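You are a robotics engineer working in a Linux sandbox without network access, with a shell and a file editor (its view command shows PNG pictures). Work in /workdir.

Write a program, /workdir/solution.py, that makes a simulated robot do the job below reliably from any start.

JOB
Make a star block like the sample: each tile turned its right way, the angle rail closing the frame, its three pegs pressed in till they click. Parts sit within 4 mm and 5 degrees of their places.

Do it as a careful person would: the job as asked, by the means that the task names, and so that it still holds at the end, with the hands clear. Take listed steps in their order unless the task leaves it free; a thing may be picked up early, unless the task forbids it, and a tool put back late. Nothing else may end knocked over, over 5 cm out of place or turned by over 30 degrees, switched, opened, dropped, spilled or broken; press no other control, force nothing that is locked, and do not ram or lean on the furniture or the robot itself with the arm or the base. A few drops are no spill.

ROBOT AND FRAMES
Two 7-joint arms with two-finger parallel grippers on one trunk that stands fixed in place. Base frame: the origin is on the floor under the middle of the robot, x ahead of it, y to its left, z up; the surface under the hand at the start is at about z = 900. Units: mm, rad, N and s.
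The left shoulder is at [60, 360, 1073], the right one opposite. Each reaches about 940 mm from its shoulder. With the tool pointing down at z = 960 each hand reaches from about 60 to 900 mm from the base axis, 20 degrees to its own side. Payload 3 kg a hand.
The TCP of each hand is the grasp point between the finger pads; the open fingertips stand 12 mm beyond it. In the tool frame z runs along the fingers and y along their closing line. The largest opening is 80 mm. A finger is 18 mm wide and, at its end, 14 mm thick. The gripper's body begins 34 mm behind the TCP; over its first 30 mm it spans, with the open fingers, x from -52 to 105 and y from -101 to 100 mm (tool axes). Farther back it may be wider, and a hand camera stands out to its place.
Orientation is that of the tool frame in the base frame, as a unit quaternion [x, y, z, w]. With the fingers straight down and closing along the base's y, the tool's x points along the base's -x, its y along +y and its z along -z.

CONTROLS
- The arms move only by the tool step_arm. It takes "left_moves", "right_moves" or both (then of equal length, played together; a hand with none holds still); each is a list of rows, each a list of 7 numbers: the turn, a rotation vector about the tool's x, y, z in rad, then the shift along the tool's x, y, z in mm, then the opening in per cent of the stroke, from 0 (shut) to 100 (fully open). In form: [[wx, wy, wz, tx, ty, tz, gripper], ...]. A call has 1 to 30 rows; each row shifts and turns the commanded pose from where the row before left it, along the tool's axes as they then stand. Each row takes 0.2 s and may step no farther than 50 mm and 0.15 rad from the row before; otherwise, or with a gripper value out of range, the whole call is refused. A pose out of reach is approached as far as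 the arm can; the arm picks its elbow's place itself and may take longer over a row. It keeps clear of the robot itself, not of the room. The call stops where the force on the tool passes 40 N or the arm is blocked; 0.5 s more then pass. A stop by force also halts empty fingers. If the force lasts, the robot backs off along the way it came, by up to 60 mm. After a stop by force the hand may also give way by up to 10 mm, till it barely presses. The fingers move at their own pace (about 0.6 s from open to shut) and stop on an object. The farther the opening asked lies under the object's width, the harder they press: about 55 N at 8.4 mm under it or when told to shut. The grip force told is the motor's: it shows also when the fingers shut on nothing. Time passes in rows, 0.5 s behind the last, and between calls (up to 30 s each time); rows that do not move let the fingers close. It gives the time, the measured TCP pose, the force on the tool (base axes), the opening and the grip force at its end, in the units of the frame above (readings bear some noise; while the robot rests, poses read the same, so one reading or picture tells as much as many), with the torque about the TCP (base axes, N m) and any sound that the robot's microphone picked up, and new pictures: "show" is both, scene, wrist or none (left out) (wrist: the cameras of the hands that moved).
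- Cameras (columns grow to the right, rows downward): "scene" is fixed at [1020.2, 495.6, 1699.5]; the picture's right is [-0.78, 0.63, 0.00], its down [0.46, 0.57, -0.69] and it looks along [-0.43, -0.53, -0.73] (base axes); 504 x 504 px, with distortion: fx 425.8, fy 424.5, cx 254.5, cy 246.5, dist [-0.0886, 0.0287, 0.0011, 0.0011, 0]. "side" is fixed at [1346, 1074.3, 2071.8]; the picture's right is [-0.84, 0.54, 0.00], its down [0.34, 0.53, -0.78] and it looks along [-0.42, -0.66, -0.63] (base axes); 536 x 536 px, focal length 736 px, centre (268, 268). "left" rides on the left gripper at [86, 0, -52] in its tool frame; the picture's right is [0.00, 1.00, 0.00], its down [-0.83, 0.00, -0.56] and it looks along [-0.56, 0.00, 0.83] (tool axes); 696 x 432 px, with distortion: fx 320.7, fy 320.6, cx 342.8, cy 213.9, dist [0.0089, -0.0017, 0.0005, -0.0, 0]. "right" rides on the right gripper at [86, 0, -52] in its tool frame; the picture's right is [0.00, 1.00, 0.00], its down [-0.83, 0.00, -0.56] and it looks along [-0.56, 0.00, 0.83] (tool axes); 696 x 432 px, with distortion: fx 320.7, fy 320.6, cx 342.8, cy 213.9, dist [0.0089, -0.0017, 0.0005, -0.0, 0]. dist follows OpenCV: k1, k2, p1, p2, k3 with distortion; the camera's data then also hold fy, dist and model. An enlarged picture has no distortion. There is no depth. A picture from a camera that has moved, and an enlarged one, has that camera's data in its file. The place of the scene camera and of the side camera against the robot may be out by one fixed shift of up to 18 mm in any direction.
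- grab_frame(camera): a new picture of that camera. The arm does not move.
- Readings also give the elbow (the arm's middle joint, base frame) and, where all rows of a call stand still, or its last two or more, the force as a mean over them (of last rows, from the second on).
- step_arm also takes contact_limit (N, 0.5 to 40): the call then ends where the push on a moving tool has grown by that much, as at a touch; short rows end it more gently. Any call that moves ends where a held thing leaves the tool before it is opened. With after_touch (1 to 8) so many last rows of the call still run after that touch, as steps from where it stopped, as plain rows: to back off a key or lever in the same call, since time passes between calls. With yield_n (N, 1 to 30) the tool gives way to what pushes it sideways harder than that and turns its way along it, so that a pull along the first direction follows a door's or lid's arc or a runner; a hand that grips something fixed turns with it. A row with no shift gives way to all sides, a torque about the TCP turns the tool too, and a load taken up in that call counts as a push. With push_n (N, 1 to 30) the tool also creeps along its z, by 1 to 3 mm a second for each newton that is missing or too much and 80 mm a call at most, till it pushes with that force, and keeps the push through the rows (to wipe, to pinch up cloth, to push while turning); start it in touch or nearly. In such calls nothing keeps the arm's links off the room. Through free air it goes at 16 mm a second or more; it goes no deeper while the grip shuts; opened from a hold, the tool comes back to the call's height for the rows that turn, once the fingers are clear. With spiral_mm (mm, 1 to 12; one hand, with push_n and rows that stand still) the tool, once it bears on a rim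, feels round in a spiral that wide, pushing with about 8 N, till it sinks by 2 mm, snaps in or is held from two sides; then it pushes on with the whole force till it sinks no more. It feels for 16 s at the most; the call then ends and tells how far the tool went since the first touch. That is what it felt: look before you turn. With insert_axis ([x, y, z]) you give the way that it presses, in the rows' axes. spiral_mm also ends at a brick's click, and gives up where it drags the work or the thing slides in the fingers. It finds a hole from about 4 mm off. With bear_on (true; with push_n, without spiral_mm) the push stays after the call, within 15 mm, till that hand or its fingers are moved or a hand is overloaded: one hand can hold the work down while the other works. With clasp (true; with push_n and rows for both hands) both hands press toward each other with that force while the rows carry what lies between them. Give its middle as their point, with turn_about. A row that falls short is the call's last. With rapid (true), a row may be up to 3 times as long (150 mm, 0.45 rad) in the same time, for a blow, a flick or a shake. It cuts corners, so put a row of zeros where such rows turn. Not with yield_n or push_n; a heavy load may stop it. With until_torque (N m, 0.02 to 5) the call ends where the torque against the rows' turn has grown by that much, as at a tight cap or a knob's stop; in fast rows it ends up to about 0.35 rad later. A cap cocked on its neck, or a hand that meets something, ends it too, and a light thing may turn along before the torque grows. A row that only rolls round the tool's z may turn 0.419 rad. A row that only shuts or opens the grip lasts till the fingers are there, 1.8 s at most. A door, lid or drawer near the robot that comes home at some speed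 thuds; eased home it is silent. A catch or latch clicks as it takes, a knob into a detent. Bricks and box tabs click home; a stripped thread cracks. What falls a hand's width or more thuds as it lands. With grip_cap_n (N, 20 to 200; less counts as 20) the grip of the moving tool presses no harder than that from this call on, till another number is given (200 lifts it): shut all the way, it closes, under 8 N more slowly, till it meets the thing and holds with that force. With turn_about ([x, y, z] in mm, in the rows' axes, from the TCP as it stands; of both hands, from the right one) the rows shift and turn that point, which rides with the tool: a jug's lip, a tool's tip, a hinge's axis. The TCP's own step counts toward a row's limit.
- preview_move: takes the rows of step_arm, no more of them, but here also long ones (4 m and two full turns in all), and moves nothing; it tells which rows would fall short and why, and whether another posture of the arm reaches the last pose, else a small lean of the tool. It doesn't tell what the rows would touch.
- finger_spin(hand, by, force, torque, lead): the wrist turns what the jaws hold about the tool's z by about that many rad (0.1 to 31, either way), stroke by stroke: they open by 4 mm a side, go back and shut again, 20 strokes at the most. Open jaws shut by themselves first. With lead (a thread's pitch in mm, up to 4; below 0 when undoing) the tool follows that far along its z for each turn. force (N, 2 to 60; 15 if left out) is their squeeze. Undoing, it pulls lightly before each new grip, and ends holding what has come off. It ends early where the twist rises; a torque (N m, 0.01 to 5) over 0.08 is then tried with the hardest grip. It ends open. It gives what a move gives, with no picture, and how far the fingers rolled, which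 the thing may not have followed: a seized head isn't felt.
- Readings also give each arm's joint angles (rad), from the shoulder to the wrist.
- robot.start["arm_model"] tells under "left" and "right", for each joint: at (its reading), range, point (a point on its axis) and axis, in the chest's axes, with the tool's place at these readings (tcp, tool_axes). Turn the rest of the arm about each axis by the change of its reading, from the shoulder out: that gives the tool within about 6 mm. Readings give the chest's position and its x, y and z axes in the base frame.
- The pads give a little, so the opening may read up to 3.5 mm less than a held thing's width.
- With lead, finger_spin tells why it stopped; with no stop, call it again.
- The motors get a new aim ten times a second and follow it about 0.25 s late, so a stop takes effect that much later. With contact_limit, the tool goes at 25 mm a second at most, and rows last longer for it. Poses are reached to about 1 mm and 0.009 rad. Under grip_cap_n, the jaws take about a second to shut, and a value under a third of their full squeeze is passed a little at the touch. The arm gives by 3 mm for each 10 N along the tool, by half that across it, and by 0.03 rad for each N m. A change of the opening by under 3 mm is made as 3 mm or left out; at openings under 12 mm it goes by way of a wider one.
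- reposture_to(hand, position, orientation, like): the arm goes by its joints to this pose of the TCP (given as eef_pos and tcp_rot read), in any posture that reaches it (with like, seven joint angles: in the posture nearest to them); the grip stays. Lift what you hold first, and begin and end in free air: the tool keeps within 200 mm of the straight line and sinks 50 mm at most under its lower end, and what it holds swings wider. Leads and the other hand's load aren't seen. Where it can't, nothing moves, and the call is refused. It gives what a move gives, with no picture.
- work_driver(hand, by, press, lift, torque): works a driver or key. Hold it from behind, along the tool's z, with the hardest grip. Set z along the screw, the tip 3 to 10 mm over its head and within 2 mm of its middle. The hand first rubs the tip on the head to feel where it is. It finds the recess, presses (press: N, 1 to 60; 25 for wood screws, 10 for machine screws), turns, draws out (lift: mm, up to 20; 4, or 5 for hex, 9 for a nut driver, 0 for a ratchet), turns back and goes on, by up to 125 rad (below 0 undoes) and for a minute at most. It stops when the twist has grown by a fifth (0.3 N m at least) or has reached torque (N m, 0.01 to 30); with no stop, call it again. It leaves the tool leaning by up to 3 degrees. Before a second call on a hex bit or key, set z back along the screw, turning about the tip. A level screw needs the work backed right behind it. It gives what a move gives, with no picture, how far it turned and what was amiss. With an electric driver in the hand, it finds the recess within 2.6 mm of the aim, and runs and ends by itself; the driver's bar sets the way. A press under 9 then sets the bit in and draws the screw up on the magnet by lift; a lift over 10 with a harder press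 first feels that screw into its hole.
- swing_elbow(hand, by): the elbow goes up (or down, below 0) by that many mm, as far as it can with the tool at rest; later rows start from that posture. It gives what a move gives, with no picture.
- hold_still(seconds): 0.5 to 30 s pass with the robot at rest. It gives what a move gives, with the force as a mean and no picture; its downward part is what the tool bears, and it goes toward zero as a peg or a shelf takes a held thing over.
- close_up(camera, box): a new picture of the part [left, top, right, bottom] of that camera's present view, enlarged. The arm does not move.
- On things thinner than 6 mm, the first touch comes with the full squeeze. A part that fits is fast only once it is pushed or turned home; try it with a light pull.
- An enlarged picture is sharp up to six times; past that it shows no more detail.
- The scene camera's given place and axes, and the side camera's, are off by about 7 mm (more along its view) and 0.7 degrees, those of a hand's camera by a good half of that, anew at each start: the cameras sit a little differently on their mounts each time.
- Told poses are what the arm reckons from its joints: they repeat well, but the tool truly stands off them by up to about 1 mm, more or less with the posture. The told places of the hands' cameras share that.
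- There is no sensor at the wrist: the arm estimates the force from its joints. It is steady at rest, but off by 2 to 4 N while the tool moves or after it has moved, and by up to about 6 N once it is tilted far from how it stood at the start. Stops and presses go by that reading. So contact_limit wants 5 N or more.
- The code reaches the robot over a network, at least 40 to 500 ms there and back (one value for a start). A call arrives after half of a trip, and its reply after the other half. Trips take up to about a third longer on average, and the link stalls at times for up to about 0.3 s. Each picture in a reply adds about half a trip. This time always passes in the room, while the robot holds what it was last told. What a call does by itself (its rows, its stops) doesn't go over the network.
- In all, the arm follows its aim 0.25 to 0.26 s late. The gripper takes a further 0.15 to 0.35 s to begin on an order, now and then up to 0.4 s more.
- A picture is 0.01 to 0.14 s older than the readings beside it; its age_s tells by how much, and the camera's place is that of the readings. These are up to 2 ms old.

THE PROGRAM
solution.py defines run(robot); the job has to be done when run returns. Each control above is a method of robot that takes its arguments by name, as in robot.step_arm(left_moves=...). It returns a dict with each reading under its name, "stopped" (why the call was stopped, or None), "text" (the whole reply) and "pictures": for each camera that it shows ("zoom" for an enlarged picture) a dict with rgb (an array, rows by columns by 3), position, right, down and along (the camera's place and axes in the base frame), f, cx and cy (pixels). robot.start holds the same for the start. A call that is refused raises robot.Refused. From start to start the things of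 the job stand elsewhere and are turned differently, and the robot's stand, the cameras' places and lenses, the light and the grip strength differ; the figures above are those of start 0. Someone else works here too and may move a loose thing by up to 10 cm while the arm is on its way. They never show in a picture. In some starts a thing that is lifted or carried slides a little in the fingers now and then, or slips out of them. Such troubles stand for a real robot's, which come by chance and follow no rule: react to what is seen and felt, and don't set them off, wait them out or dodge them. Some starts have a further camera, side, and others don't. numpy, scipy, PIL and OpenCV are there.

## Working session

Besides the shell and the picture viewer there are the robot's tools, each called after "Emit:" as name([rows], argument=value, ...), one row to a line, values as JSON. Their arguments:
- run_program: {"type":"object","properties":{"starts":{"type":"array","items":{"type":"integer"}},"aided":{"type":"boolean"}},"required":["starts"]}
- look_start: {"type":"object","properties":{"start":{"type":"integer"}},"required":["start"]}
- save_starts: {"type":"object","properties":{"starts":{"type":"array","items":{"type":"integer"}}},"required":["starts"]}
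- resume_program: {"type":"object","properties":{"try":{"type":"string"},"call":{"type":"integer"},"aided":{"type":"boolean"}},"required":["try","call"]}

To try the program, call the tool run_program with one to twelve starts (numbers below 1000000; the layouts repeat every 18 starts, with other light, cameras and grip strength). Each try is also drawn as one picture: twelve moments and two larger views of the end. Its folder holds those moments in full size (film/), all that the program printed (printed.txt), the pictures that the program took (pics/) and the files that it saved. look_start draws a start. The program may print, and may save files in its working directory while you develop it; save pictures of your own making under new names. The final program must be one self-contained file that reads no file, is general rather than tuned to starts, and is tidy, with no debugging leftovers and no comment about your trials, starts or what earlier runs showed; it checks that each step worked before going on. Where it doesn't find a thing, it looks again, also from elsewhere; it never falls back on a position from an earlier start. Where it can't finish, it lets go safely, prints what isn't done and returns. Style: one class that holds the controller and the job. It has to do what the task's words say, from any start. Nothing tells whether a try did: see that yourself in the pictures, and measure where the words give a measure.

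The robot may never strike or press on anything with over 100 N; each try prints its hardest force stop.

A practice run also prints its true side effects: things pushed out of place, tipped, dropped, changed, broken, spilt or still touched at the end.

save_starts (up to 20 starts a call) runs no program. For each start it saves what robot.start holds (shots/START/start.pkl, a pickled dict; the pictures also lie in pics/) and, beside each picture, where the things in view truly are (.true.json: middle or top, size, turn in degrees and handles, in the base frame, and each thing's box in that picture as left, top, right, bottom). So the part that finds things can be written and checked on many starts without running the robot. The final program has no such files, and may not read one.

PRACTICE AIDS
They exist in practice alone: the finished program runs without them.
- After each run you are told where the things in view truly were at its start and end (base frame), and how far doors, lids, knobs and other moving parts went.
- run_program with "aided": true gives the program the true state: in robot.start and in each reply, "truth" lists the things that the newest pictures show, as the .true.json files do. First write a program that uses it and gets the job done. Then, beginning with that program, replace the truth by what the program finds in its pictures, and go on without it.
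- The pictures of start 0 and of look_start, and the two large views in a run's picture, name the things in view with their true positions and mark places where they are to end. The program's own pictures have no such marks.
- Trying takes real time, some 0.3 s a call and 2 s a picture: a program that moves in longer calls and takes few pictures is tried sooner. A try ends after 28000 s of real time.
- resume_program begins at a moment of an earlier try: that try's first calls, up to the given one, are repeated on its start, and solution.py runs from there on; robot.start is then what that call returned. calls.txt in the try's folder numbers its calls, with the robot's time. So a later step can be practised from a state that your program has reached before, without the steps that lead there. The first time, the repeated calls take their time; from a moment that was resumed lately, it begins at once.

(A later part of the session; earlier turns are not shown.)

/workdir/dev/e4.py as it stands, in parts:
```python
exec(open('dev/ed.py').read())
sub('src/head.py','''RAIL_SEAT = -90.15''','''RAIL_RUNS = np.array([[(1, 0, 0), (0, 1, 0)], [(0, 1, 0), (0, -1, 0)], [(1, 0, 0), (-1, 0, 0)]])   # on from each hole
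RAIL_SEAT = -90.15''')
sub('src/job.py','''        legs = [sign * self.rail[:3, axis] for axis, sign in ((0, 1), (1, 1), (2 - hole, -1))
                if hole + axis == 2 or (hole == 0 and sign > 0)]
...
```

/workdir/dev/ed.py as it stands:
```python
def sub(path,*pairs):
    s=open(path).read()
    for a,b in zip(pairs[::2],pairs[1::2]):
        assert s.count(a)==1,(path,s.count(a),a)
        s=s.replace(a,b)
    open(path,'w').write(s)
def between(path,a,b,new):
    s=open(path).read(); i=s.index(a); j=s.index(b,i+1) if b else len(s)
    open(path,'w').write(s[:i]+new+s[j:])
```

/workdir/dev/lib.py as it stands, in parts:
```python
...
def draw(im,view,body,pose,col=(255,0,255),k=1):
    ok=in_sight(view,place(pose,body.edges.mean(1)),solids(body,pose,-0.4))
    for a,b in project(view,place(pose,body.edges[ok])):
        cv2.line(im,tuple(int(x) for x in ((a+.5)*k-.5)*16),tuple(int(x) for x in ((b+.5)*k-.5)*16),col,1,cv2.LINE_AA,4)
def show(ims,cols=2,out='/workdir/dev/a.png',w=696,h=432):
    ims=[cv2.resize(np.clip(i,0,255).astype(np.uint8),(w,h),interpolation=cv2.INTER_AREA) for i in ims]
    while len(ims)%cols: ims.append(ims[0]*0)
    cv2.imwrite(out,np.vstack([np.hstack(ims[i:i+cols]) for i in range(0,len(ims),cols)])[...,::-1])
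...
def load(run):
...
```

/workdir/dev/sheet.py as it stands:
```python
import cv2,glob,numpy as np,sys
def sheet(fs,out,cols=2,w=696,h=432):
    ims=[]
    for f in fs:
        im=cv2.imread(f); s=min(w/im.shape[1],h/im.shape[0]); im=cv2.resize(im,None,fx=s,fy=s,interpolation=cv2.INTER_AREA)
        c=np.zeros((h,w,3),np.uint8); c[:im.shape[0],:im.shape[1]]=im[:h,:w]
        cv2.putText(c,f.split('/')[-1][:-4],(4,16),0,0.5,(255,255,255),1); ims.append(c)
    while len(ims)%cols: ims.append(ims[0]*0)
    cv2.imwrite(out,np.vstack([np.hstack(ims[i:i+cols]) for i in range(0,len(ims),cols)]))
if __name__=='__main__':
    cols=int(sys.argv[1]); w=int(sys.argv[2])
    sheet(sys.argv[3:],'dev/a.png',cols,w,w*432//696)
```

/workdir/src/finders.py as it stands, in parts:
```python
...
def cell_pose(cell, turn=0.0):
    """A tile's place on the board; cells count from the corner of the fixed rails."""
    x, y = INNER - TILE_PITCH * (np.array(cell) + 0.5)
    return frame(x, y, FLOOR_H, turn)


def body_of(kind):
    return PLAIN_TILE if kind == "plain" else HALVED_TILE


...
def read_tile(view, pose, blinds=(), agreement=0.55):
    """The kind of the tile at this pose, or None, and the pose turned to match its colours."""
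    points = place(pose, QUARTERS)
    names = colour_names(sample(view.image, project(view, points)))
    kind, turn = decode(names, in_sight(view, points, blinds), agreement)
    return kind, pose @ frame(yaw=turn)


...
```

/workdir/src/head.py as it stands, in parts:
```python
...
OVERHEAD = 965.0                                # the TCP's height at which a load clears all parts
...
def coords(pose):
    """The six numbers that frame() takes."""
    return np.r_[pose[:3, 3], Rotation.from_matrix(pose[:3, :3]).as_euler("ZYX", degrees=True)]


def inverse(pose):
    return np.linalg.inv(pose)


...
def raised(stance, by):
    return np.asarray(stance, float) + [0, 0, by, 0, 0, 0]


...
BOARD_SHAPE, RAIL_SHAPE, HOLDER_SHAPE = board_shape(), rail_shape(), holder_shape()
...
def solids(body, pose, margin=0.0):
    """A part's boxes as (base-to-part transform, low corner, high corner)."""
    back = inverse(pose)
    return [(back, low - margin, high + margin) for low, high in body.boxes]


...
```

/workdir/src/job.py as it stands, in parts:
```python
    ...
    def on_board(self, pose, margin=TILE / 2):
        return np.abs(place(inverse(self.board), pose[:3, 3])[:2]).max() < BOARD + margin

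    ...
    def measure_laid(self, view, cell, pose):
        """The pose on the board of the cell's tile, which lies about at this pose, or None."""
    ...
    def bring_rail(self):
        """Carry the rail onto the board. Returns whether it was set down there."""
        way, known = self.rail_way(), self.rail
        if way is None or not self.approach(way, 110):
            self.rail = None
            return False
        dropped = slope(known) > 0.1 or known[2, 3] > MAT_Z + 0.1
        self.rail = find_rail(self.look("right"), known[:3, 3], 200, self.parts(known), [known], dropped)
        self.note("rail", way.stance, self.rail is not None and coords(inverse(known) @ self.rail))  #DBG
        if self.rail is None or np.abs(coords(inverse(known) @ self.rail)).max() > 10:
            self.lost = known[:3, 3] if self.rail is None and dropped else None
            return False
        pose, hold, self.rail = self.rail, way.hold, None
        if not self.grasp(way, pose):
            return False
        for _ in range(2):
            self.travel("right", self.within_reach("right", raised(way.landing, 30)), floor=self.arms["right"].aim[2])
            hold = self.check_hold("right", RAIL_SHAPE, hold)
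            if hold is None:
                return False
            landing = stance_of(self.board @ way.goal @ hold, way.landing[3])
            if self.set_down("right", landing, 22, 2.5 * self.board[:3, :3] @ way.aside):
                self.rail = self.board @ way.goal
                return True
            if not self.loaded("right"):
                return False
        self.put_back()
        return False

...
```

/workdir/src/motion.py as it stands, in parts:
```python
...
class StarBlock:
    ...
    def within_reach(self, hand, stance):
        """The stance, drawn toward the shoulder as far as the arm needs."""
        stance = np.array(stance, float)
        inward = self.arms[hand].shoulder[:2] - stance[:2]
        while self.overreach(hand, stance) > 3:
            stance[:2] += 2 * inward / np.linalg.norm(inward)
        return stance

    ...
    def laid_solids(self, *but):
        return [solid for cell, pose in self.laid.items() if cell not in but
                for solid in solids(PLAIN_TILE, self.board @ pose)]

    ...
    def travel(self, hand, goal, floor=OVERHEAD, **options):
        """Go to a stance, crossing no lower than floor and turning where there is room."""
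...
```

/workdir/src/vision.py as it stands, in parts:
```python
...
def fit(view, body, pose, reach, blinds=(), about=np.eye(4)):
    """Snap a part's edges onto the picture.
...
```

Emit:
run_program(starts=[0,5,16,1,4,6])

```text
start 0: the program ran to its end; ended at 774 s after 440 calls; force stops 0; side effects: none; picture: runs/019_start0/film.png
truly, at the start (base frame, mm): tile board middle [765.0, -175.0, 917.0], turned -90.0 degrees; plain tile middle [557.0, -441.0, 908.0], turned -61.0 degrees; triangle tile middle [562.0, -108.0, 908.0], turned 87.0 degrees; triangle tile middle [894.0, 5.0, 911.0], turned 4.0 degrees; plain tile middle [574.0, 38.0, 908.0], turned 177.0 degrees; triangle tile middle [894.0, -396.0, 911.0], turned -90.0 degrees; triangle tile middle [746.0, 5.0, 911.0], turned 2.0 degrees; triangle tile middle [820.0, 5.0, 911.0], turned 91.0 degrees; triangle tile middle [581.0, -25.0, 908.0], turned -71.0 degrees; triangle tile middle [564.0, -174.0, 908.0], turned 15.0 degrees; triangle tile middle [672.0, -396.0, 911.0], turned -178.0 degrees; triangle tile middle [569.0, -341.0, 908.0], turned -99.0 degrees; triangle tile middle [580.0, 107.0, 908.0], turned -174.0 degrees; plain tile middle [746.0, -396.0, 911.0], turned 175.0 degrees; triangle tile middle [584.0, -240.0, 908.0], turned -167.0 degrees; triangle tile middle [820.0, -396.0, 911.0], turned -180.0 degrees
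truly, at the end (base frame, mm): tile board middle [765.0, -68.0, 917.0], turned -124.0 degrees; plain tile middle [750.0, 16.0, 925.0], turned -34.0 degrees; triangle tile middle [827.0, -85.0, 925.0], turned 56.0 degrees; triangle tile middle [727.0, -16.0, 925.0], turned -34.0 degrees; plain tile middle [782.0, -151.0, 925.0], turned 146.0 degrees; triangle tile middle [704.0, -49.0, 925.0], turned -124.0 degrees; triangle tile middle [761.0, -40.0, 925.0], turned -34.0 degrees; triangle tile middle [739.0, -73.0, 925.0], turned 56.0 degrees; triangle tile middle [817.0, -29.0, 925.0], turned -124.0 degrees; triangle tile middle [749.0, -130.0, 925.0], turned -34.0 degrees; triangle tile middle [772.0, -96.0, 925.0], turned 146.0 degrees; triangle tile middle [794.0, -62.0, 925.0], turned -124.0 degrees; triangle tile middle [783.0, -7.0, 925.0], turned 146.0 degrees; plain tile middle [679.0, -81.0, 925.0], turned 146.0 degrees; triangle tile middle [716.0, -107.0, 925.0], turned 56.0 degrees; triangle tile middle [805.0, -118.0, 925.0], turned 146.0 degrees
Not done: I have lost sight of the board. 15 of 16 tiles are laid, 0 of 3 pegs are in.
cpu 60

start 5: the program ran to its end; ended at 696 s after 399 calls; force stops 0; side effects: none; picture: runs/019_start5/film.png
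truly, at the start (base frame, mm): tile board middle [765.0, -75.0, 917.0], turned -90.0 degrees; plain tile middle [559.0, -350.0, 908.0], turned -116.0 degrees; triangle tile middle [559.0, 0.0, 908.0], turned 90.0 degrees; triangle tile middle [894.0, 105.0, 911.0], turned 4.0 degrees; plain tile middle [567.0, 136.0, 908.0], turned -39.0 degrees; triangle tile middle [894.0, -296.0, 911.0], turned -90.0 degrees; triangle tile middle [746.0, 105.0, 911.0], turned 2.0 degrees; triangle tile middle [820.0, 105.0, 911.0], turned 91.0 degrees; triangle tile middle [579.0, 64.0, 908.0], turned -89.0 degrees; triangle tile middle [558.0, -73.0, 908.0], turned -7.0 degrees; triangle tile middle [672.0, -296.0, 911.0], turned -178.0 degrees; triangle tile middle [553.0, -268.0, 908.0], turned -79.0 degrees; triangle tile middle [567.0, 203.0, 908.0], turned 180.0 degrees; plain tile middle [746.0, -296.0, 911.0], turned 175.0 degrees; triangle tile middle [566.0, -147.0, 908.0], turned 174.0 degrees; triangle tile middle [820.0, -296.0, 911.0], turned -180.0 degrees
truly, at the end (base frame, mm): tile board middle [763.0, 25.0, 917.0], turned -122.0 degrees; plain tile middle [784.0, -58.0, 925.0], turned -122.0 degrees; triangle tile middle [826.0, 11.0, 925.0], turned 59.0 degrees; triangle tile middle [722.0, 74.0, 925.0], turned -31.0 degrees; plain tile middle [744.0, 108.0, 925.0], turned -31.0 degrees; triangle tile middle [702.0, 39.0, 925.0], turned -121.0 degrees; triangle tile middle [757.0, 52.0, 925.0], turned -31.0 degrees; triangle tile middle [736.0, 18.0, 925.0], turned 59.0 degrees; triangle tile middle [812.0, 65.0, 925.0], turned -121.0 degrees; triangle tile middle [750.0, -37.0, 925.0], turned -32.0 degrees; triangle tile middle [771.0, -3.0, 925.0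], turned 149.0 degrees; triangle tile middle [791.0, 31.0, 925.0], turned -121.0 degrees; triangle tile middle [805.0, -24.0, 925.0], turned 149.0 degrees; plain tile middle [678.0, 4.0, 925.0], turned -122.0 degrees; triangle tile middle [777.0, 86.0, 925.0], turned 149.0 degrees; triangle tile middle [715.0, -17.0, 925.0], turned 59.0 degrees
Not done: I have lost sight of the board. 16 of 16 tiles are laid, 0 of 3 pegs are in.
cpu 35

start 16: the program ran to its end; ended at 1295 s after 640 calls; force stops 0; side effects: none; picture: runs/019_start16/film.png
truly, at the start (base frame, mm): tile board middle [765.0, -225.0, 917.0], turned -90.0 degrees; plain tile middle [559.0, -478.0, 908.0], turned -107.0 degrees; triangle tile middle [562.0, -171.0, 908.0], turned 103.0 degrees; triangle tile middle [894.0, -45.0, 911.0], turned 4.0 degrees; plain tile middle [556.0, -28.0, 908.0], turned -173.0 degrees; triangle tile middle [894.0, -446.0, 911.0], turned -90.0 degrees; triangle tile middle [746.0, -45.0, 911.0], turned 2.0 degrees; triangle tile middle [820.0, -45.0, 911.0], turned 91.0 degrees; triangle tile middle [563.0, -97.0, 908.0], turned -90.0 degrees; triangle tile middle [550.0, -253.0, 908.0], turned -4.0 degrees; triangle tile middle [672.0, -446.0, 911.0], turned -178.0 degrees; triangle tile middle [552.0, -382.0, 908.0], turned -87.0 degrees; triangle tile middle [571.0, 68.0, 908.0], turned 175.0 degrees; plain tile middle [746.0, -446.0, 911.0], turned 175.0 degrees; triangle tile middle [554.0, -318.0, 908.0], turned -166.0 degrees; triangle tile middle [820.0, -446.0, 911.0], turned -180.0 degrees
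truly, at the end (base frame, mm): tile board middle [755.0, -98.0, 917.0], turned -133.0 degrees; plain tile middle [666.0, -97.0, 925.0], turned -130.0 degrees; triangle tile middle [813.0, -124.0, 925.0], turned 47.0 degrees; triangle tile middle [724.0, -40.0, 925.0], turned -43.0 degrees; plain tile middle [752.0, -11.0, 925.0], turned 137.0 degrees; triangle tile middle [697.0, -69.0, 925.0], turned -133.0 degrees; triangle tile middle [755.0, -69.0, 925.0], turned -44.0 degrees; triangle tile middle [727.0, -98.0, 925.0], turned 46.0 degrees; triangle tile middle [811.0, -68.0, 925.0], turned -134.0 degrees; triangle tile middle [729.0, -156.0, 925.0], turned -43.0 degrees; triangle tile middle [756.0, -126.0, 925.0], turned 137.0 degrees; triangle tile middle [784.0, -97.0, 925.0], turned -134.0 degrees; triangle tile middle [782.0, -40.0, 925.0], turned 136.0 degrees; plain tile middle [758.0, -183.0, 925.0], turned 137.0 degrees; triangle tile middle [699.0, -127.0, 925.0], turned 46.0 degrees; triangle tile middle [786.0, -154.0, 925.0], turned 137.0 degrees
Not done: I can't get all pegs into the rail. 16 of 16 tiles are laid, 0 of 3 pegs are in.
cpu 117

start 1: the program ran to its end; ended at 536 s after 290 calls; force stops 0; side effects: none; picture: runs/019_start1/film.png
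truly, at the start (base frame, mm): tile board middle [665.0, -125.0, 917.0], turned -90.0 degrees; plain tile middle [465.0, -372.0, 908.0], turned -88.0 degrees; triangle tile middle [459.0, -56.0, 908.0], turned 96.0 degrees; triangle tile middle [794.0, 55.0, 911.0], turned 4.0 degrees; plain tile middle [482.0, 70.0, 908.0], turned 174.0 degrees; triangle tile middle [794.0, -346.0, 911.0], turned -90.0 degrees; triangle tile middle [646.0, 55.0, 911.0], turned 2.0 degrees; triangle tile middle [720.0, 55.0, 911.0], turned 91.0 degrees; triangle tile middle [486.0, 12.0, 908.0], turned -90.0 degrees; triangle tile middle [466.0, -127.0, 908.0], turned 0.0 degrees; triangle tile middle [572.0, -346.0, 911.0], turned -178.0 degrees; triangle tile middle [471.0, -305.0, 908.0], turned -83.0 degrees; triangle tile middle [468.0, 195.0, 908.0], turned -165.0 degrees; plain tile middle [646.0, -346.0, 911.0], turned 175.0 degrees; triangle tile middle [457.0, -195.0, 908.0], turned 172.0 degrees; triangle tile middle [720.0, -346.0, 911.0], turned -180.0 degrees
truly, at the end (base frame, mm): tile board middle [665.0, -125.0, 917.0], turned -90.0 degrees; plain tile middle [726.0, -184.0, 925.0], turned -90.0 degrees; triangle tile middle [726.0, -104.0, 925.0], turned 90.0 degrees; triangle tile middle [794.0, 55.0, 911.0], turned 4.0 degrees; plain tile middle [482.0, 70.0, 908.0], turned 174.0 degrees; triangle tile middle [712.0, -267.0, 925.0], turned -3.0 degrees; triangle tile middle [646.0, -104.0, 925.0], turned 0.0 degrees; triangle tile middle [646.0, -144.0, 925.0], turned 90.0 degrees; triangle tile middle [686.0, -64.0, 925.0], turned -90.0 degrees; triangle tile middle [686.0, -184.0, 925.0], turned 0.0 degrees; triangle tile middle [686.0, -144.0, 925.0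], turned 180.0 degrees; triangle tile middle [686.0, -104.0, 925.0], turned -90.0 degrees; triangle tile middle [646.0, -64.0, 925.0], turned 180.0 degrees; plain tile middle [646.0, -346.0, 911.0], turned 175.0 degrees; triangle tile middle [726.0, -144.0, 925.0], turned 180.0 degrees; triangle tile middle [720.0, -346.0, 911.0], turned -180.0 degrees
finish()
    ~~~~~~~~~~~~~~~~~~~~~~~^^
  File "solution.py", line 1850, in finish
    self.work()
    ~~~~~~~~~^^
  File "solution.py", line 1842, in work
    self.lay(cell)
    ~~~~~~~~^^^^^^
  File "solution.py", line 1492, in lay
    if self.take_tile(way) and self.bring_tile(way, cell):
       ~~~~~~~~~~~~~~^^^^^
  File "solution.py", line 1358, in take_tile
    self.vacated += [fresh.pose] * (grounded and not self.on_board(fresh.pose, 50))
                    ~~~~~~~~~~~~~^~~~~~~~~~~~~~~~~~~~~~~~~~~~~~~~~~~~~~~~~~~~~~~~~~
TypeError: can't multiply sequence by non-int of type 'numpy.bool'

cpu 34

start 4: the program ran to its end; ended at 674 s after 374 calls; force stops 0; side effects: none; picture: runs/019_start4/film.png
truly, at the start (base frame, mm): tile board middle [665.0, -75.0, 917.0], turned -90.0 degrees; plain tile middle [485.0, -334.0, 908.0], turned -78.0 degrees; triangle tile middle [462.0, -16.0, 908.0], turned 90.0 degrees; triangle tile middle [794.0, 105.0, 911.0], turned 4.0 degrees; plain tile middle [475.0, 132.0, 908.0], turned -161.0 degrees; triangle tile middle [794.0, -296.0, 911.0], turned -90.0 degrees; triangle tile middle [646.0, 105.0, 911.0], turned 2.0 degrees; triangle tile middle [720.0, 105.0, 911.0], turned 91.0 degrees; triangle tile middle [471.0, 65.0, 908.0], turned -105.0 degrees; triangle tile middle [473.0, -77.0, 908.0], turned -18.0 degrees; triangle tile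 middle [572.0, -296.0, 911.0], turned -178.0 degrees; triangle tile middle [456.0, -234.0, 908.0], turned -100.0 degrees; triangle tile middle [452.0, 212.0, 908.0], turned -170.0 degrees; plain tile middle [646.0, -296.0, 911.0], turned 175.0 degrees; triangle tile middle [462.0, -153.0, 908.0], turned 160.0 degrees; triangle tile middle [720.0, -296.0, 911.0], turned -180.0 degrees
truly, at the end (base frame, mm): tile board middle [662.0, 29.0, 917.0], turned -123.0 degrees; plain tile middle [645.0, 114.0, 925.0], turned -33.0 degrees; triangle tile middle [724.0, 13.0, 925.0], turned 56.0 degrees; triangle tile middle [601.0, 47.0, 925.0], turned -123.0 degrees; plain tile middle [680.0, -55.0, 925.0], turned 147.0 degrees; triangle tile middle [614.0, -10.0, 925.0], turned 57.0 degrees; triangle tile middle [658.0, 57.0, 925.0], turned -34.0 degrees; triangle tile middle [636.0, 24.0, 925.0], turned 56.0 degrees; triangle tile middle [713.0, 69.0, 925.0], turned -124.0 degrees; triangle tile middle [647.0, -32.0, 925.0], turned -33.0 degrees; triangle tile middle [669.0, 2.0, 925.0], turned 146.0 degrees; triangle tile middle [691.0, 35.0, 925.0], turned -124.0 degrees; triangle tile middle [702.0, -21.0, 925.0], turned 146.0 degrees; plain tile middle [576.0, 9.0, 925.0], turned -123.0 degrees; triangle tile middle [680.0, 91.0, 925.0], turned 147.0 degrees; triangle tile middle [624.0, 80.0, 925.0], turned -33.0 degrees
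Not done: I have lost sight of the board. 16 of 16 tiles are laid, 0 of 3 pegs are in.
cpu 35

start 6: the program ran to its end; ended at 732 s after 365 calls; force stops 0; side effects: none; picture: runs/019_start6/film.png
truly, at the start (base frame, mm): tile board middle [715.0, -225.0, 917.0], turned -90.0 degrees; plain tile middle [508.0, -451.0, 908.0], turned -99.0 degrees; triangle tile middle [508.0, -167.0, 908.0], turned 91.0 degrees; triangle tile middle [844.0, -45.0, 911.0], turned 4.0 degrees; plain tile middle [535.0, -19.0, 908.0], turned 175.0 degrees; triangle tile middle [844.0, -446.0, 911.0], turned -90.0 degrees; triangle tile middle [696.0, -45.0, 911.0], turned 2.0 degrees; triangle tile middle [770.0, -45.0, 911.0], turned 91.0 degrees; triangle tile middle [528.0, -95.0, 908.0], turned -94.0 degrees; triangle tile middle [527.0, -254.0, 908.0], turned -1.0 degrees; triangle tile middle [622.0, -446.0, 911.0], turned -178.0 degrees; triangle tile middle [508.0, -379.0, 908.0], turned -95.0 degrees; triangle tile middle [513.0, 58.0, 908.0], turned 172.0 degrees; plain tile middle [696.0, -446.0, 911.0], turned 175.0 degrees; triangle tile middle [527.0, -317.0, 908.0], turned 180.0 degrees; triangle tile middle [770.0, -446.0, 911.0], turned -180.0 degrees
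truly, at the end (base frame, mm): tile board middle [712.0, -121.0, 917.0], turned -123.0 degrees; plain tile middle [627.0, -135.0, 925.0], turned -124.0 degrees; triangle tile middle [775.0, -137.0, 925.0], turned 57.0 degrees; triangle tile middle [651.0, -103.0, 925.0], turned -124.0 degrees; plain tile middle [696.0, -37.0, 925.0], turned 147.0 degrees; triangle tile middle [673.0, -70.0, 925.0], turned -33.0 degrees; triangle tile middle [707.0, -94.0, 925.0], turned -33.0 degrees; triangle tile middle [685.0, -127.0, 925.0], turned 57.0 degrees; triangle tile middle [763.0, -82.0, 925.0], turned -123.0 degrees; triangle tile middle [697.0, -183.0, 925.0], turned -33.0 degrees; triangle tile middle [719.0, -149.0, 925.0], turned 147.0 degrees; triangle tile middle [741.0, -115.0, 925.0], turned -123.0 degrees; triangle tile middle [663.0, -161.0, 925.0], turned 57.0 degrees; plain tile middle [731.0, -204.0, 925.0], turned 147.0 degrees; triangle tile middle [729.0, -60.0, 925.0], turned 147.0 degrees; triangle tile middle [753.0, -171.0, 925.0], turned 147.0 degrees
Not done: I have lost sight of the board. 16 of 16 tiles are laid, 0 of 3 pegs are in.
cpu 33
```

```bash
cd /workdir && for s in 5 4; do echo == $s; tail -22 runs/019_start$s/log.txt | cut -c1-220; done; echo; grep -v "hold\|down\|grasp\|board 0.9\|board 1.0" runs/019_start1/log.txt | tail -40 | cut -c1-200
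```

```text
== 5
  605 p67 c347   seat (3, 2) [1.5 -0.1] 0.58
  611 p67 c350   push [673.1 -95.4 933.3 90.7 0.0 0.0] False [0.7 0.1 0.6 -0.0 0.2 -0.0] [-1.3 1.2 -0.3]
  616 p68 c353 board 0.97 [-0.1 -0.0 0.0]
  616 p68 c353   seat (3, 2) [-0.7 -0.2] 0.46
  620 p69 c355 take right plain [745.3 -296.9 919.3 -94.3 0.0 0.0] [1.0 -0.3 0.0 -0.3 0.0 0.0] 1.06
  626 p69 c358   grasp 58.00 False 38.90 59.50
  631 p70 c361   hold 1.00 21 [-0.7 -0.3 0.0 -0.0 0.6 0.0]
  634 p70 c363   down [0.5 0.1 0.4 0.1 0.0 -0.0] [-1.1 0.4 -0.8]
  642 p70 c368   push [706.9 -169.0 933.3 0.7 0.0 0.0] False [-0.2 -0.0 0.1 -0.1 0.0 -0.0] [-0.7 -0.4 0.2]
  646 p71 c371 board 0.97 [0.1 -0.2 -0.0]
  646 p71 c371   seat (3, 3) [0.5 0.7] 0.71
  646 p72 c372 board 0.96 [0.0 0.1 0.0]
  653 p73 c374 rail [869.4 -217.2 920.2 180.4 10.0 0.0] [-1.6 2.1 0.0 0.0 0.0 0.0]
  657 p73 c377   grasp 36.00 False 17.00 59.10
  662 p74 c380   hold 0.74 26 [-0.9 -0.5 -0.7 0.0 -1.6 0.0]
  667 p74 c382   down [0.3 -0.5 2.2 0.1 -0.8 -0.2] [-1.1 -2.5 3.8]
  673 p75 c386 board 0.75 [-5.6 -2.9 0.5]
  673 p75 c386   rail seat 0.65 [12.7 -7.5 5.4 -7.3 12.8 -0.3]
  680 p75 c389   push [649.2 -155.5 924.3 91.2 0.0 0.0] False [-0.2 -0.4 -0.4 0.1 0.2 -0.2] [-2.0 -0.2 -1.5]
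  685 p76 c392 board 0.51 [-3.1 4.5 0.0]
  688 p77 c394 board 0.48 [5.1 0.1 0.3]
  691 p79 c397 board 0.53 [-6.3 -6.6 2.7]
== 4
  581 p63 c320   down [-0.3 0.1 -0.1 -0.0 -0.0 -0.0] [1.3 0.1 -0.9]
  589 p63 c325   push [571.9 -93.5 933.3 89.5 0.0 0.0] False [0.3 -0.4 -0.4 0.2 -0.1 0.1] [0.4 -0.2 -0.4]
  594 p64 c328 board 1.00 [-0.0 -0.2 -0.0]
  594 p64 c328   seat (3, 2) [0.1 0.3] -0.12
  598 p65 c330 take right plain [646.1 -295.4 919.3 -95.1 0.0 0.0] [-0.7 0.0 0.0 -0.0 0.0 0.0] 1.12
  604 p65 c333   grasp 58.00 False 39.00 58.70
  609 p66 c336   hold 1.00 21 [-0.3 -0.0 0.7 -0.0 0.4 0.0]
  613 p66 c338   down [-0.2 0.2 0.2 0.1 0.0 -0.0] [-0.2 -0.2 -0.3]
  620 p66 c343   push [604.3 -167.5 933.3 -0.6 0.0 0.0] False [-0.3 -0.1 0.1 0.1 -0.0 0.1] [-1.0 -2.2 0.0]
  624 p67 c346 board 1.00 [0.2 -0.1 0.0]
  624 p67 c346   seat (3, 3) [2.1 -0.6] -0.65
  630 p67 c349   push [572.0 -133.2 933.3 89.4 0.0 0.0] False [0.1 0.0 -0.4 -0.1 0.0 -0.2] [-1.0 0.0 0.1]
  636 p68 c352 board 1.00 [-0.1 0.3 -0.0]
  636 p68 c352   seat (3, 3) [0.3 -0.4] -0.51
  636 p69 c353 board 1.00 [-0.0 -0.0 -0.0]
  643 p70 c355 rail [767.3 -219.3 918.8 179.6 0.0 0.0] [0.1 0.5 0.0 -0.0 0.0 0.0]
  647 p70 c358   grasp 36.00 False 16.90 59.10
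  652 p71 c361   hold 1.00 32 [0.1 0.1 1.6 -0.0 -3.6 0.0]
  656 p71 c363   down [-0.6 -1.5 2.0 0.3 -0.3 0.0] [-3.7 -4.8 0.8]
  663 p72 c367 board 0.43 [1.0 2.0 1.0]
  665 p73 c369 board 0.46 [5.3 2.7 1.0]
  669 p75 c372 board 0.51 [3.5 1.4 -0.7]

  198 p26 c101   push [693.3 -143.5 933.3 89.8 0.0 0.0] False [-0.5 -0.1 -0.3 0.1 0.2 0.2] [0.6 -0.7 0.8]
  204 p27 c104   seat (0, 2) [-0.2 1.0] -0.10
  208 p28 c106 take right plain [465.6 -371.7 916.3 91.2 0.0 0.0] [0.0 0.4 0.0 0.3 0.0 0.0] 1.03
  230 p29 c119   push [693.3 -183.9 933.3 89.8 0.0 0.0] False [-0.2 0.0 -0.1 0.1 -0.1 -0.1] [-0.3 0.4 -0.5]
  236 p30 c122   seat (0, 3) [-0.0 1.8] -0.37
  241 p30 c125   push [726.6 -217.0 933.3 -0.2 0.0 0.0] False [0.3 -0.0 0.4 0.1 0.0 -0.0] [1.5 -0.5 -0.3]
  245 p31 c128   seat (0, 3) [0.0 -0.6] 0.01
  250 p32 c130 take right blue [487.1 14.0 916.3 89.5 0.0 0.0] [0.7 -0.6 0.0 -0.1 0.0 0.0] 1.15
  272 p33 c143   push [653.4 -62.8 933.3 89.8 0.0 0.0] False [-0.6 0.2 -0.3 0.2 0.2 0.0] [0.4 -1.0 -0.2]
  277 p34 c146   seat (1, 0) [-0.2 0.3] -0.07
  281 p35 c148 take right red [471.5 -303.7 916.3 6.9 0.0 0.0] [0.6 0.2 0.0 -0.4 0.0 0.0] 1.06
  302 p36 c161   push [686.5 -136.5 933.3 -0.3 0.0 0.0] False [0.0 -0.3 -0.5 0.0 -0.1 -0.0] [0.6 -1.0 -0.4]
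  306 p37 c164   seat (1, 1) [0.7 -0.2] -0.03
  310 p38 c166 take right red [573.2 -345.9 919.3 92.2 0.0 0.0] [1.1 -1.0 0.0 -0.6 0.0 0.0] 1.09
  332 p39 c179   push [653.2 -143.7 933.3 89.8 0.0 0.0] False [-0.6 -0.4 -0.8 0.1 0.1 -0.1] [0.7 -0.4 -0.4]
  338 p40 c182   seat (1, 2) [0.0 0.3] -0.40
  341 p41 c184 take right blue [466.7 -125.4 916.3 -0.5 0.0 0.0] [0.7 -1.1 0.0 0.1 0.0 0.0] 1.07
  363 p42 c197   push [686.1 -217.2 933.3 -0.3 0.0 0.0] False [-0.5 0.4 -0.1 -0.1 0.1 0.1] [0.2 -1.7 -0.4]
  366 p43 c200   seat (1, 3) [1.7 -0.8] -0.18
  373 p43 c203   push [653.3 -182.4 933.3 89.8 0.0 0.0] False [0.0 -0.2 0.5 -0.3 -0.2 -0.2] [-1.5 -2.0 0.2]
  379 p44 c206   seat (1, 3) [-0.3 -0.7] -0.30
  383 p45 c208 take right blue [469.0 196.3 916.3 14.7 0.0 0.0] [-0.3 -0.1 0.0 0.1 0.0 0.0] 1.06
  386 p45 c210 STOP right stopped in row 1 (right hand): the force on the tool changed by as muc [469.3 196.4 916.3 14.8 0.0 0.0] [-0.5 0.2 18.3 0.1 0.0 -0.0]
  391 p46 c214 strays ['blue'] [468.9 196.3 900.0 -165.0 0.0 0.0 100.0]
  403 p48 c218 take right blue [468.9 196.3 916.3 105.0 0.0 0.0] [0.6 -0.4 0.0 -0.0 0.0 0.0] 1.03
  425 p49 c231   push [613.3 -62.5 933.3 89.7 0.0 0.0] False [0.0 0.2 -0.5 -0.1 0.2 -0.1] [-0.3 1.0 0.2]
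  430 p50 c234   seat (2, 0) [-0.5 0.6] -0.40
  434 p51 c236 take right red [647.7 55.3 919.3 91.4 0.0 0.0] [-1.5 1.0 0.0 0.2 0.0 0.0] 1.18
  456 p52 c249   push [612.9 -103.1 933.3 89.7 0.0 0.0] False [-0.1 -0.4 0.1 -0.1 -0.2 -0.1] [-0.9 0.1 0.8]
  462 p53 c252   seat (2, 1) [0.3 1.5] -0.45
  467 p53 c255   push [646.2 -136.0 933.3 -0.2 0.0 0.0] False [0.6 -0.7 0.2 -0.1 -0.2 0.1] [0.6 -2.0 1.5]
  471 p54 c258   seat (2, 1) [0.4 -0.3] -0.15
  477 p55 c260 take right red [720.6 56.0 919.3 180.3 0.0 0.0] [-0.9 0.7 0.0 0.1 0.0 0.0] 1.09
  499 p56 c273   push [646.0 -176.8 933.3 179.7 0.0 0.0] False [0.5 -0.0 0.1 0.3 -0.1 -0.2] [-0.3 -0.5 0.1]
  507 p57 c276   seat (2, 2) [-0.5 -0.5] 0.14
  512 p58 c278 take right blue [794.6 -345.4 919.3 -90.6 0.0 0.0] [0.5 0.0 0.0 0.1 0.0 0.0] 1.03
  523 p58 c283 STOP right stopped in row 16 (right hand): the held thing left the tool; the comm [627.4 -183.7 963.3 89.7 0.0 0.0] [66.7 -64.3 1.6 -71.9 -0.2 0.3]
  524 p58 c284 SLIP [694.1 -248.1 964.9 17.8 -0.2 0.3]
  526 p59 c286 strays ['blue'] [713.0 -266.1 917.0 -3.6 0.0 0.0 100.0] [727.1 -153.1 934.3 178.8 4.8 7.8 78.6]
  535 p61 c290 take right blue [713.0 -266.1 933.3 86.4 0.0 0.0] [-0.4 0.5 0.0 -0.1 0.0 0.0] 1.00
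```

```bash
cd /workdir && ls runs/019_start4/pics | tail -8; f=$(ls runs/019_start4/pics/*.png | tail -6); python3 dev/sheet.py 3 600 $f; sed -n 355,372p runs/019_start4/calls.txt | cut -c1-260
```

```text
415_zoom.json
415_zoom.png
416_right.json
416_right.png
418_zoom.json
418_zoom.png
419_right.json
419_right.png
355 642.7 s grab_frame
356 644.4 s step_arm
357 646.1 s step_arm
358 647.3 s step_arm
359 648.5 s step_arm
360 651.9 s step_arm
361 652.0 s grab_frame
362 653.1 s step_arm
363 655.6 s step_arm
364 657.6 s step_arm
365 658.9 s step_arm
366 662.7 s step_arm
367 662.9 s close_up
368 665.4 s step_arm
369 665.5 s close_up
370 665.7 s grab_frame
371 669.1 s step_arm
372 669.2 s close_up
```

View /workdir/dev/a.png

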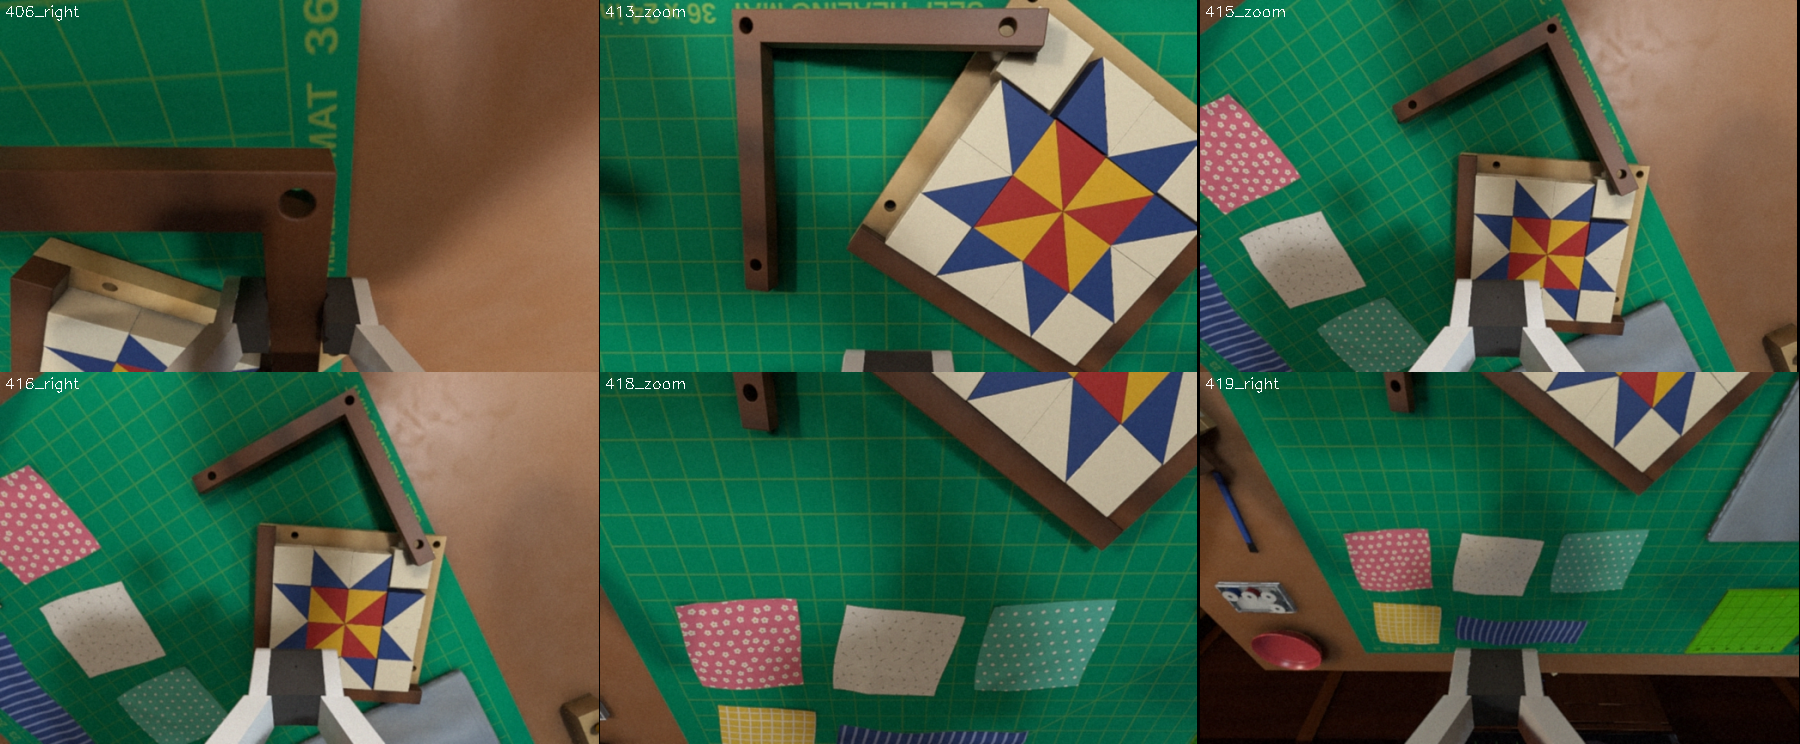

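```bash
cd /workdir && grep -n "def bring_rail" -A32 src_015/job.py | grep -n "travel\|lift\|raised"; python3 - <<'EOF'
exec(open('dev/ed.py').read())
sub('src/job.py','''            self.travel("right", self.within_reach("right", raised(way.landing, 30)), floor=self.arms["right"].aim[2])
''','''            self.travel("right", self.within_reach("right", raised(way.landing, 35)), floor=OVERHEAD + 15)
''',
'''        self.vacated += [fresh.pose] * (grounded and not self.on_board(fresh.pose, 50))
''','''        if grounded and not self.on_board(fresh.pose, 50):
            self.vacated.append(fresh.pose)
''')
EOF
for s in 0 5 16 4 6; do echo == $s; grep -v "hold \(0.9\|1.0\)\|down\|grasp .* False\|board 0.9\|board 1.0\|push \[\|seat (.*) \[\|take .*\] [01]\.[0-9]*$\|cal \|mount" runs/019_start$s/log.txt | head -42 | cut -c1-200; done
```

```text
6:365-        self.travel("right", stance_of(tool_pose(way.stance) @ frame(z=-110), way.stance[3]), opening=36)
16:375-        self.travel("right", self.within_reach("right", raised(landing, 30)))
== 0
   26 p6 c15 sample p0b1b2p0b3r3r2b0b2r0r1b1p0b0b3p0
   58 p11 c28 survey -60 -150 14 ['plain', 'blue'] False False
   62 p12 c30 survey -90 190 16 ['blue'] False True
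   66 p13 c32 survey -190 380 16 ['blue'] False True
   69 p14 c34 survey 100 160 17 ['blue'] False True
   73 p15 c36 survey 100 -200 19 [] True True
  364 p46 c218   hold 0.83 25 [-1.9 0.5 0.8 0.0 -0.5 0.0]
  508 p60 c306 fetch right [891.3 -394.1 921.6 -45.3 -20.0 0.0] [581.6 -238.5 918.6 -45.3 -20.0 0.0]
  526 p61 c317 unwind right [1.7 0.5 -1.4 2.4 0.3 0.5 0.9]
  576 p65 c344 STOP right stopped in row 9 (right hand): the held thing left the tool; the comma [686.4 -235.0 963.3 -90.2 0.0 0.0] [-0.1 0.2 -0.5 -0.0 0.1 0.1]
  577 p65 c345 SLIP [686.3 -234.8 962.8 -90.2 0.1 0.1]
  581 p66 c347 strays ['plain'] [688.2 -241.0 917.0 -0.4 0.0 0.0 91.2] [695.0 -123.1 954.7 6.8 12.7 29.8 66.4]
  584 p67 c349 board 0.89 [0.2 -0.0 -0.1]
  612 p72 c366 rail [866.9 -320.2 919.5 179.9 5.0 0.0] [-0.5 -0.2 0.0 -0.1 0.0 0.0]
  620 p73 c372   hold 0.85 28 [-0.5 0.9 0.6 -0.0 -3.1 0.0]
  632 p74 c378 board 0.40 [-2.7 2.6 1.1]
  634 p75 c380 board 0.53 [4.7 5.1 0.8]
  637 p77 c383 board 0.59 [-5.5 0.5 0.4]
  637 p77 c383   rail seat 0.75 [234.4 -47.1 225.5 -46.9 234.7 -38.2]
  658 p78 c389 board 0.60 [7.8 -4.1 0.8]
  658 p78 c389   rail seat 0.61 [158.6 -34.0 153.1 -33.9 158.7 -28.4]
  676 p79 c395 board 0.63 [2.1 1.0 -0.8]
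  676 p79 c395   rail seat 0.61 [54.5 -6.9 54.4 -6.9 54.5 -6.8]
  689 p80 c401 board 0.69 [-1.3 -2.4 -0.2]
  689 p80 c401   rail seat 0.59 [-6.7 5.7 -6.3 5.7 -6.7 5.3]
  691 p82 c404 dropped rail False
  700 p84 c407 dropped rail False
  711 p85 c409 survey -60 -150 1 [] False True
  715 p86 c411 survey -90 190 3 [] False True
  719 p87 c413 survey -190 380 4 [] False True
  719 p88 c414 survey 100 160 6 [] False True
  726 p89 c416 survey 100 -200 10 [] False True
  732 p90 c418 survey -200 -150 11 [] True True
  736 p91 c420 board 0.53 [1.2 -0.5 0.2]
  742 p92 c422 board 0.60 [-5.5 5.5 -0.1]
  742 p92 c422 tidy (0, 3) [5.4 -1.8] 0.92
  749 p93 c424 board 0.59 [5.8 -6.0 0.6]
  750 p94 c426 board 0.55 [-0.4 -0.1 -0.2]
  756 p95 c428 board 0.53 [-5.5 6.4 -0.5]
  762 p97 c431 board 0.57 [-0.4 -5.8 0.8]
  762 p97 c431   seat (0, 3) NOT SEATED
  762 p97 c431 tidy (2, 0) [6.6 11.3] 0.15
== 5
   30 p6 c15 sample p0b1b2p0b3r3r2b0b2r0r1b1p0b0b3p0
   61 p11 c28 survey -60 -150 13 ['plain', 'blue', 'red'] False False
   66 p12 c30 survey -90 190 15 ['blue', 'red'] True True
   70 p13 c32 survey -190 380 16 ['blue', 'red'] True True
   73 p14 c34 survey 100 160 16 ['blue', 'red'] True True
   77 p15 c36 survey 100 -200 19 ['red'] True True
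   80 p16 c38 survey -200 -150 20 [] True True
  354 p45 c208   hold 0.86 25 [0.1 -0.2 -0.5 0.0 0.2 0.0]
  491 p57 c285 fetch left [884.8 104.9 922.0 5.1 -25.0 0.0] [556.1 -147.1 919.0 5.1 -25.0 0.0]
  512 p59 c295 strays ['blue'] [839.7 89.7 903.0 4.7 0.0 0.0 100.0] [832.8 89.3 917.0 4.9 0.0 0.0 65.9] [839.5 89.7 908.6 5.3 -25.6 -1.1 76.2] [839.5 89.7 908.6 5.3 -25.6 -0.9 76.2]
  556 p63 c316 fetch right [891.1 -292.7 921.6 -44.6 -20.0 0.0] [563.2 -143.2 918.6 -44.6 -20.0 0.0]
  574 p64 c327 unwind right [1.8 0.7 -1.4 2.3 0.6 0.7 0.9]
  653 p73 c374 rail [869.4 -217.2 920.2 180.4 10.0 0.0] [-1.6 2.1 0.0 0.0 0.0 0.0]
  662 p74 c380   hold 0.74 26 [-0.9 -0.5 -0.7 0.0 -1.6 0.0]
  673 p75 c386 board 0.75 [-5.6 -2.9 0.5]
  673 p75 c386   rail seat 0.65 [12.7 -7.5 5.4 -7.3 12.8 -0.3]
  685 p76 c392 board 0.51 [-3.1 4.5 0.0]
  688 p77 c394 board 0.48 [5.1 0.1 0.3]
  691 p79 c397 board 0.53 [-6.3 -6.6 2.7]
== 16
   31 p6 c15 sample p0b1b2p0b3r3r2b0b2r0r1b1p0b0b3p0
   69 p11 c28 survey -60 -150 13 ['plain', 'blue'] False True
   74 p12 c30 survey -90 190 15 ['blue'] False True
   78 p13 c32 survey -190 380 15 ['blue'] False True
   82 p14 c34 survey 100 160 15 ['blue'] False True
   87 p15 c36 survey 100 -200 17 [] True True
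  652 p62 c318 fetch right [890.1 -443.6 921.6 -45.0 -20.0 -0.0] [547.3 -252.0 918.6 -45.0 -20.0 -0.0]
  675 p63 c329 unwind right [1.9 1.1 -1.6 2.4 1.1 0.9 0.4]
  760 p70 c373 board 0.88 [0.0 -0.0 -0.0]
  768 p72 c376 rail [865.9 -370.6 919.5 180.2 5.0 0.0] [0.0 -1.4 0.0 -0.1 0.0 0.0]
  782 p73 c384 STOP right stopped in row 1 (right hand): the force on the tool changed by as muc [657.9 -276.7 934.9 87.1 6.7 0.0] [0.0 -2.7 14.9 0.2 -0.5 -0.0]
  786 p74 c388   hold 0.82 33 [-0.0 -0.4 -0.5 0.0 -1.0 -0.0]
  791 p74 c390 STOP right stopped in row 1 (right hand): the force on the tool changed by as muc [657.9 -276.8 934.4 87.1 6.7 0.0] [0.0 -2.4 15.7 -0.2 0.1 -0.2]
  793 p74 c392 put back
  810 p76 c400 dropped rail [909.0 -370.3 902.0 90.4 -0.1 -0.5]
  819 p77 c402 board 0.42 [-4.1 -3.6 0.9]
  823 p78 c404 board 0.44 [5.4 8.2 0.9]
  827 p80 c407 board 0.87 [-0.3 0.1 -0.0]
  834 p81 c409 rail [866.9 -370.7 918.2 180.4 5.5 0.1] [0.3 -0.2 -0.5 -0.1 -0.1 0.9]
  845 p81 c413 STOP right stopped in row 3 (right hand): the held thing left the tool; the comma [867.3 -370.4 943.6 180.4 4.6 0.1] [0.3 0.1 0.1 0.1 0.1 -0.0]
  846 p81 c414 SLIP [867.6 -370.3 943.7 180.5 4.7 0.1]
  852 p83 c417 dropped rail [908.3 -372.5 901.8 90.3 -0.0 -0.8]
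  868 p85 c421 rail [866.1 -372.8 917.8 180.3 5.8 0.0] [0.3 -0.2 0.8 -0.1 0.3 0.8]
  883 p86 c427   hold 0.72 29 [-0.4 -0.5 0.2 0.0 -4.2 -0.0]
  896 p87 c433 board 0.30 [4.1 6.8 2.1]
  900 p88 c435 board 0.36 [-6.7 6.5 3.7]
  905 p90 c438 board 0.55 [-1.5 -2.3 -0.7]
  905 p90 c438   rail seat 0.70 [1.8 6.1 4.8 6.1 1.9 3.1]
  907 p91 c440 board 0.56 [-5.1 1.0 0.7]
  907 p91 c440   rail seat 0.61 [-5.8 8.7 -7.7 8.7 -5.8 10.6]
  909 p92 c442 board 0.62 [-4.1 -0.3 0.1]
  909 p92 c442   rail seat 0.62 [0.5 -1.0 -0.0 -1.0 0.5 -0.5]
  914 p94 c445 fallen
  919 p95 c447 fallen
  921 p96 c449 fallen
  924 p97 c451 fallen
  932 p98 c453 fallen
  935 p99 c455 fallen
  938 p101 c458 fallen
  944 p102 c460 fallen
  946 p103 c462 fallen
  950 p104 c464 fallen
== 4
   27 p6 c15 sample p0b1b2p0b3r3r2b0b2r0r1b1p0b0b3p0
   61 p11 c28 survey -60 -150 14 ['plain', 'blue'] False False
   66 p12 c30 survey -90 190 16 ['blue'] False True
   70 p13 c32 survey -190 380 18 ['blue'] False True
   74 p14 c34 survey 100 160 18 ['blue'] False True
   78 p15 c36 survey 100 -200 21 ['blue'] True True
   82 p16 c38 survey -200 -150 23 [] True True
  333 p40 c178   hold 0.86 25 [-0.8 0.2 -0.3 -0.0 -0.8 -0.0]
  380 p43 c204 unwind right [2.7 -0.9 -2.0 1.7 -0.8 1.2 -2.2]
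  643 p70 c355 rail [767.3 -219.3 918.8 179.6 0.0 0.0] [0.1 0.5 0.0 -0.0 0.0 0.0]
  663 p72 c367 board 0.43 [1.0 2.0 1.0]
  665 p73 c369 board 0.46 [5.3 2.7 1.0]
  669 p75 c372 board 0.51 [3.5 1.4 -0.7]
== 6
   32 p6 c15 sample p0b1b2p0b3r3r2b0b2r0r1b1p0b0b3p0
   68 p11 c28 survey -60 -150 13 ['plain', 'blue'] False False
   73 p12 c30 survey -90 190 15 ['blue'] False True
   78 p13 c32 survey -190 380 15 ['blue'] False True
   82 p14 c34 survey 100 160 15 ['blue'] False True
   87 p15 c36 survey 100 -200 18 [] True True
  157 p21 c72   seat (0, 1) NOT SEATED
  159 p22 c74 strays ['blue'] [775.7 -205.3 917.0 89.9 0.0 0.0 81.6] [770.1 -209.2 935.2 87.6 18.4 -5.9 72.7]
  661 p67 c331   hold 0.86 18 [-1.1 0.5 0.3 0.0 0.6 0.0]
  675 p67 c339 unwind right [2.1 -0.6 -1.9 2.0 -0.7 1.0 -2.6]
  696 p70 c346 rail [817.1 -369.8 918.8 179.9 0.0 0.0] [-0.2 0.4 0.0 -0.1 0.0 0.0]
  719 p72 c358 board 0.38 [2.0 -0.8 -1.2]
  722 p73 c360 board 0.47 [5.5 2.4 1.0]
  726 p75 c363 board 0.34 [1.6 1.4 0.8]
```

```bash
cd /workdir && sed -n '/p20 /,/p25 /p' runs/019_start6/log.txt | cut -c1-200; cat > dev/t33.py <<'EOF'
exec(open('/workdir/dev/lib.py').read())
g=load('019_start6')
ims=[]
for k in (21,22):
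    v,j=g(k); cell=(0,1); pose=cell_pose(cell,j.design[cell][1]); kind='blue'
    blinds=solids(BOARD_SHAPE, j.board) + j.laid_solids(cell)
    rough=fit(v,body_of(kind),j.board@pose,[9,9,0,10,0,0],blinds); print(rough.quality,rough.count,coords(inverse(j.board@pose)@rough.pose))
    f=fit(v,body_of(kind),rough.pose,[3,3,0,6,0,0],blinds); print(f.quality,f.count, read_tile(v,f.pose,blinds,.85)[0], j.measure_laid(v,cell,pose))
    im=np.ascontiguousarray(np.clip(v.image,0,255).astype(np.uint8)); ims.append(im.copy())
    draw(im,v,body_of(kind),f.pose); ims.append(im)
show(ims,2)
EOF
python3 dev/t33.py
```

```text
  138 p20 c62   hold 1.00 29 [-0.6 0.3 0.1 0.0 0.0 -0.0]
  143 p20 c64   down [-0.1 -0.1 0.0 -0.4 -0.1 -0.1] [-0.7 -2.1 2.0]
  152 p20 c69   push [742.6 -205.2 933.3 89.9 0.0 0.0] False [0.0 -0.1 -0.5 0.1 -0.3 0.2] [-3.5 0.0 0.9]
  157 p21 c72 board 1.00 [0.4 0.0 -0.0]
  157 p21 c72   seat (0, 1) NOT SEATED
  159 p22 c74 strays ['blue'] [775.7 -205.3 917.0 89.9 0.0 0.0 81.6] [770.1 -209.2 935.2 87.6 18.4 -5.9 72.7]
  163 p23 c76 board 1.00 [-0.2 0.1 0.0]
  163 p24 c77 board 1.00 [-0.0 -0.0 -0.0]
  163 p24 c77   seat (0, 1) [0.3 0.7] -0.13
  169 p25 c79 take right blue [770.0 -446.5 919.3 -90.4 0.0 0.0] [-0.1 0.2 0.0 0.3 0.0 0.0] 1.03
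0.8205128205128205 32 [-0.73  0.12  0.   -0.25  0.    0.  ]
0.8205128205128205 32 blue None
0.8157894736842105 31 [-0.4   0.72  0.    0.06  0.    0.  ]
0.8157894736842105 31 blue [[-0.   -1.    0.   60.53]
 [ 1.   -0.    0.   20.55]
 [ 0.    0.    1.   14.  ]
 [ 0.    0.    0.    1.  ]]
```

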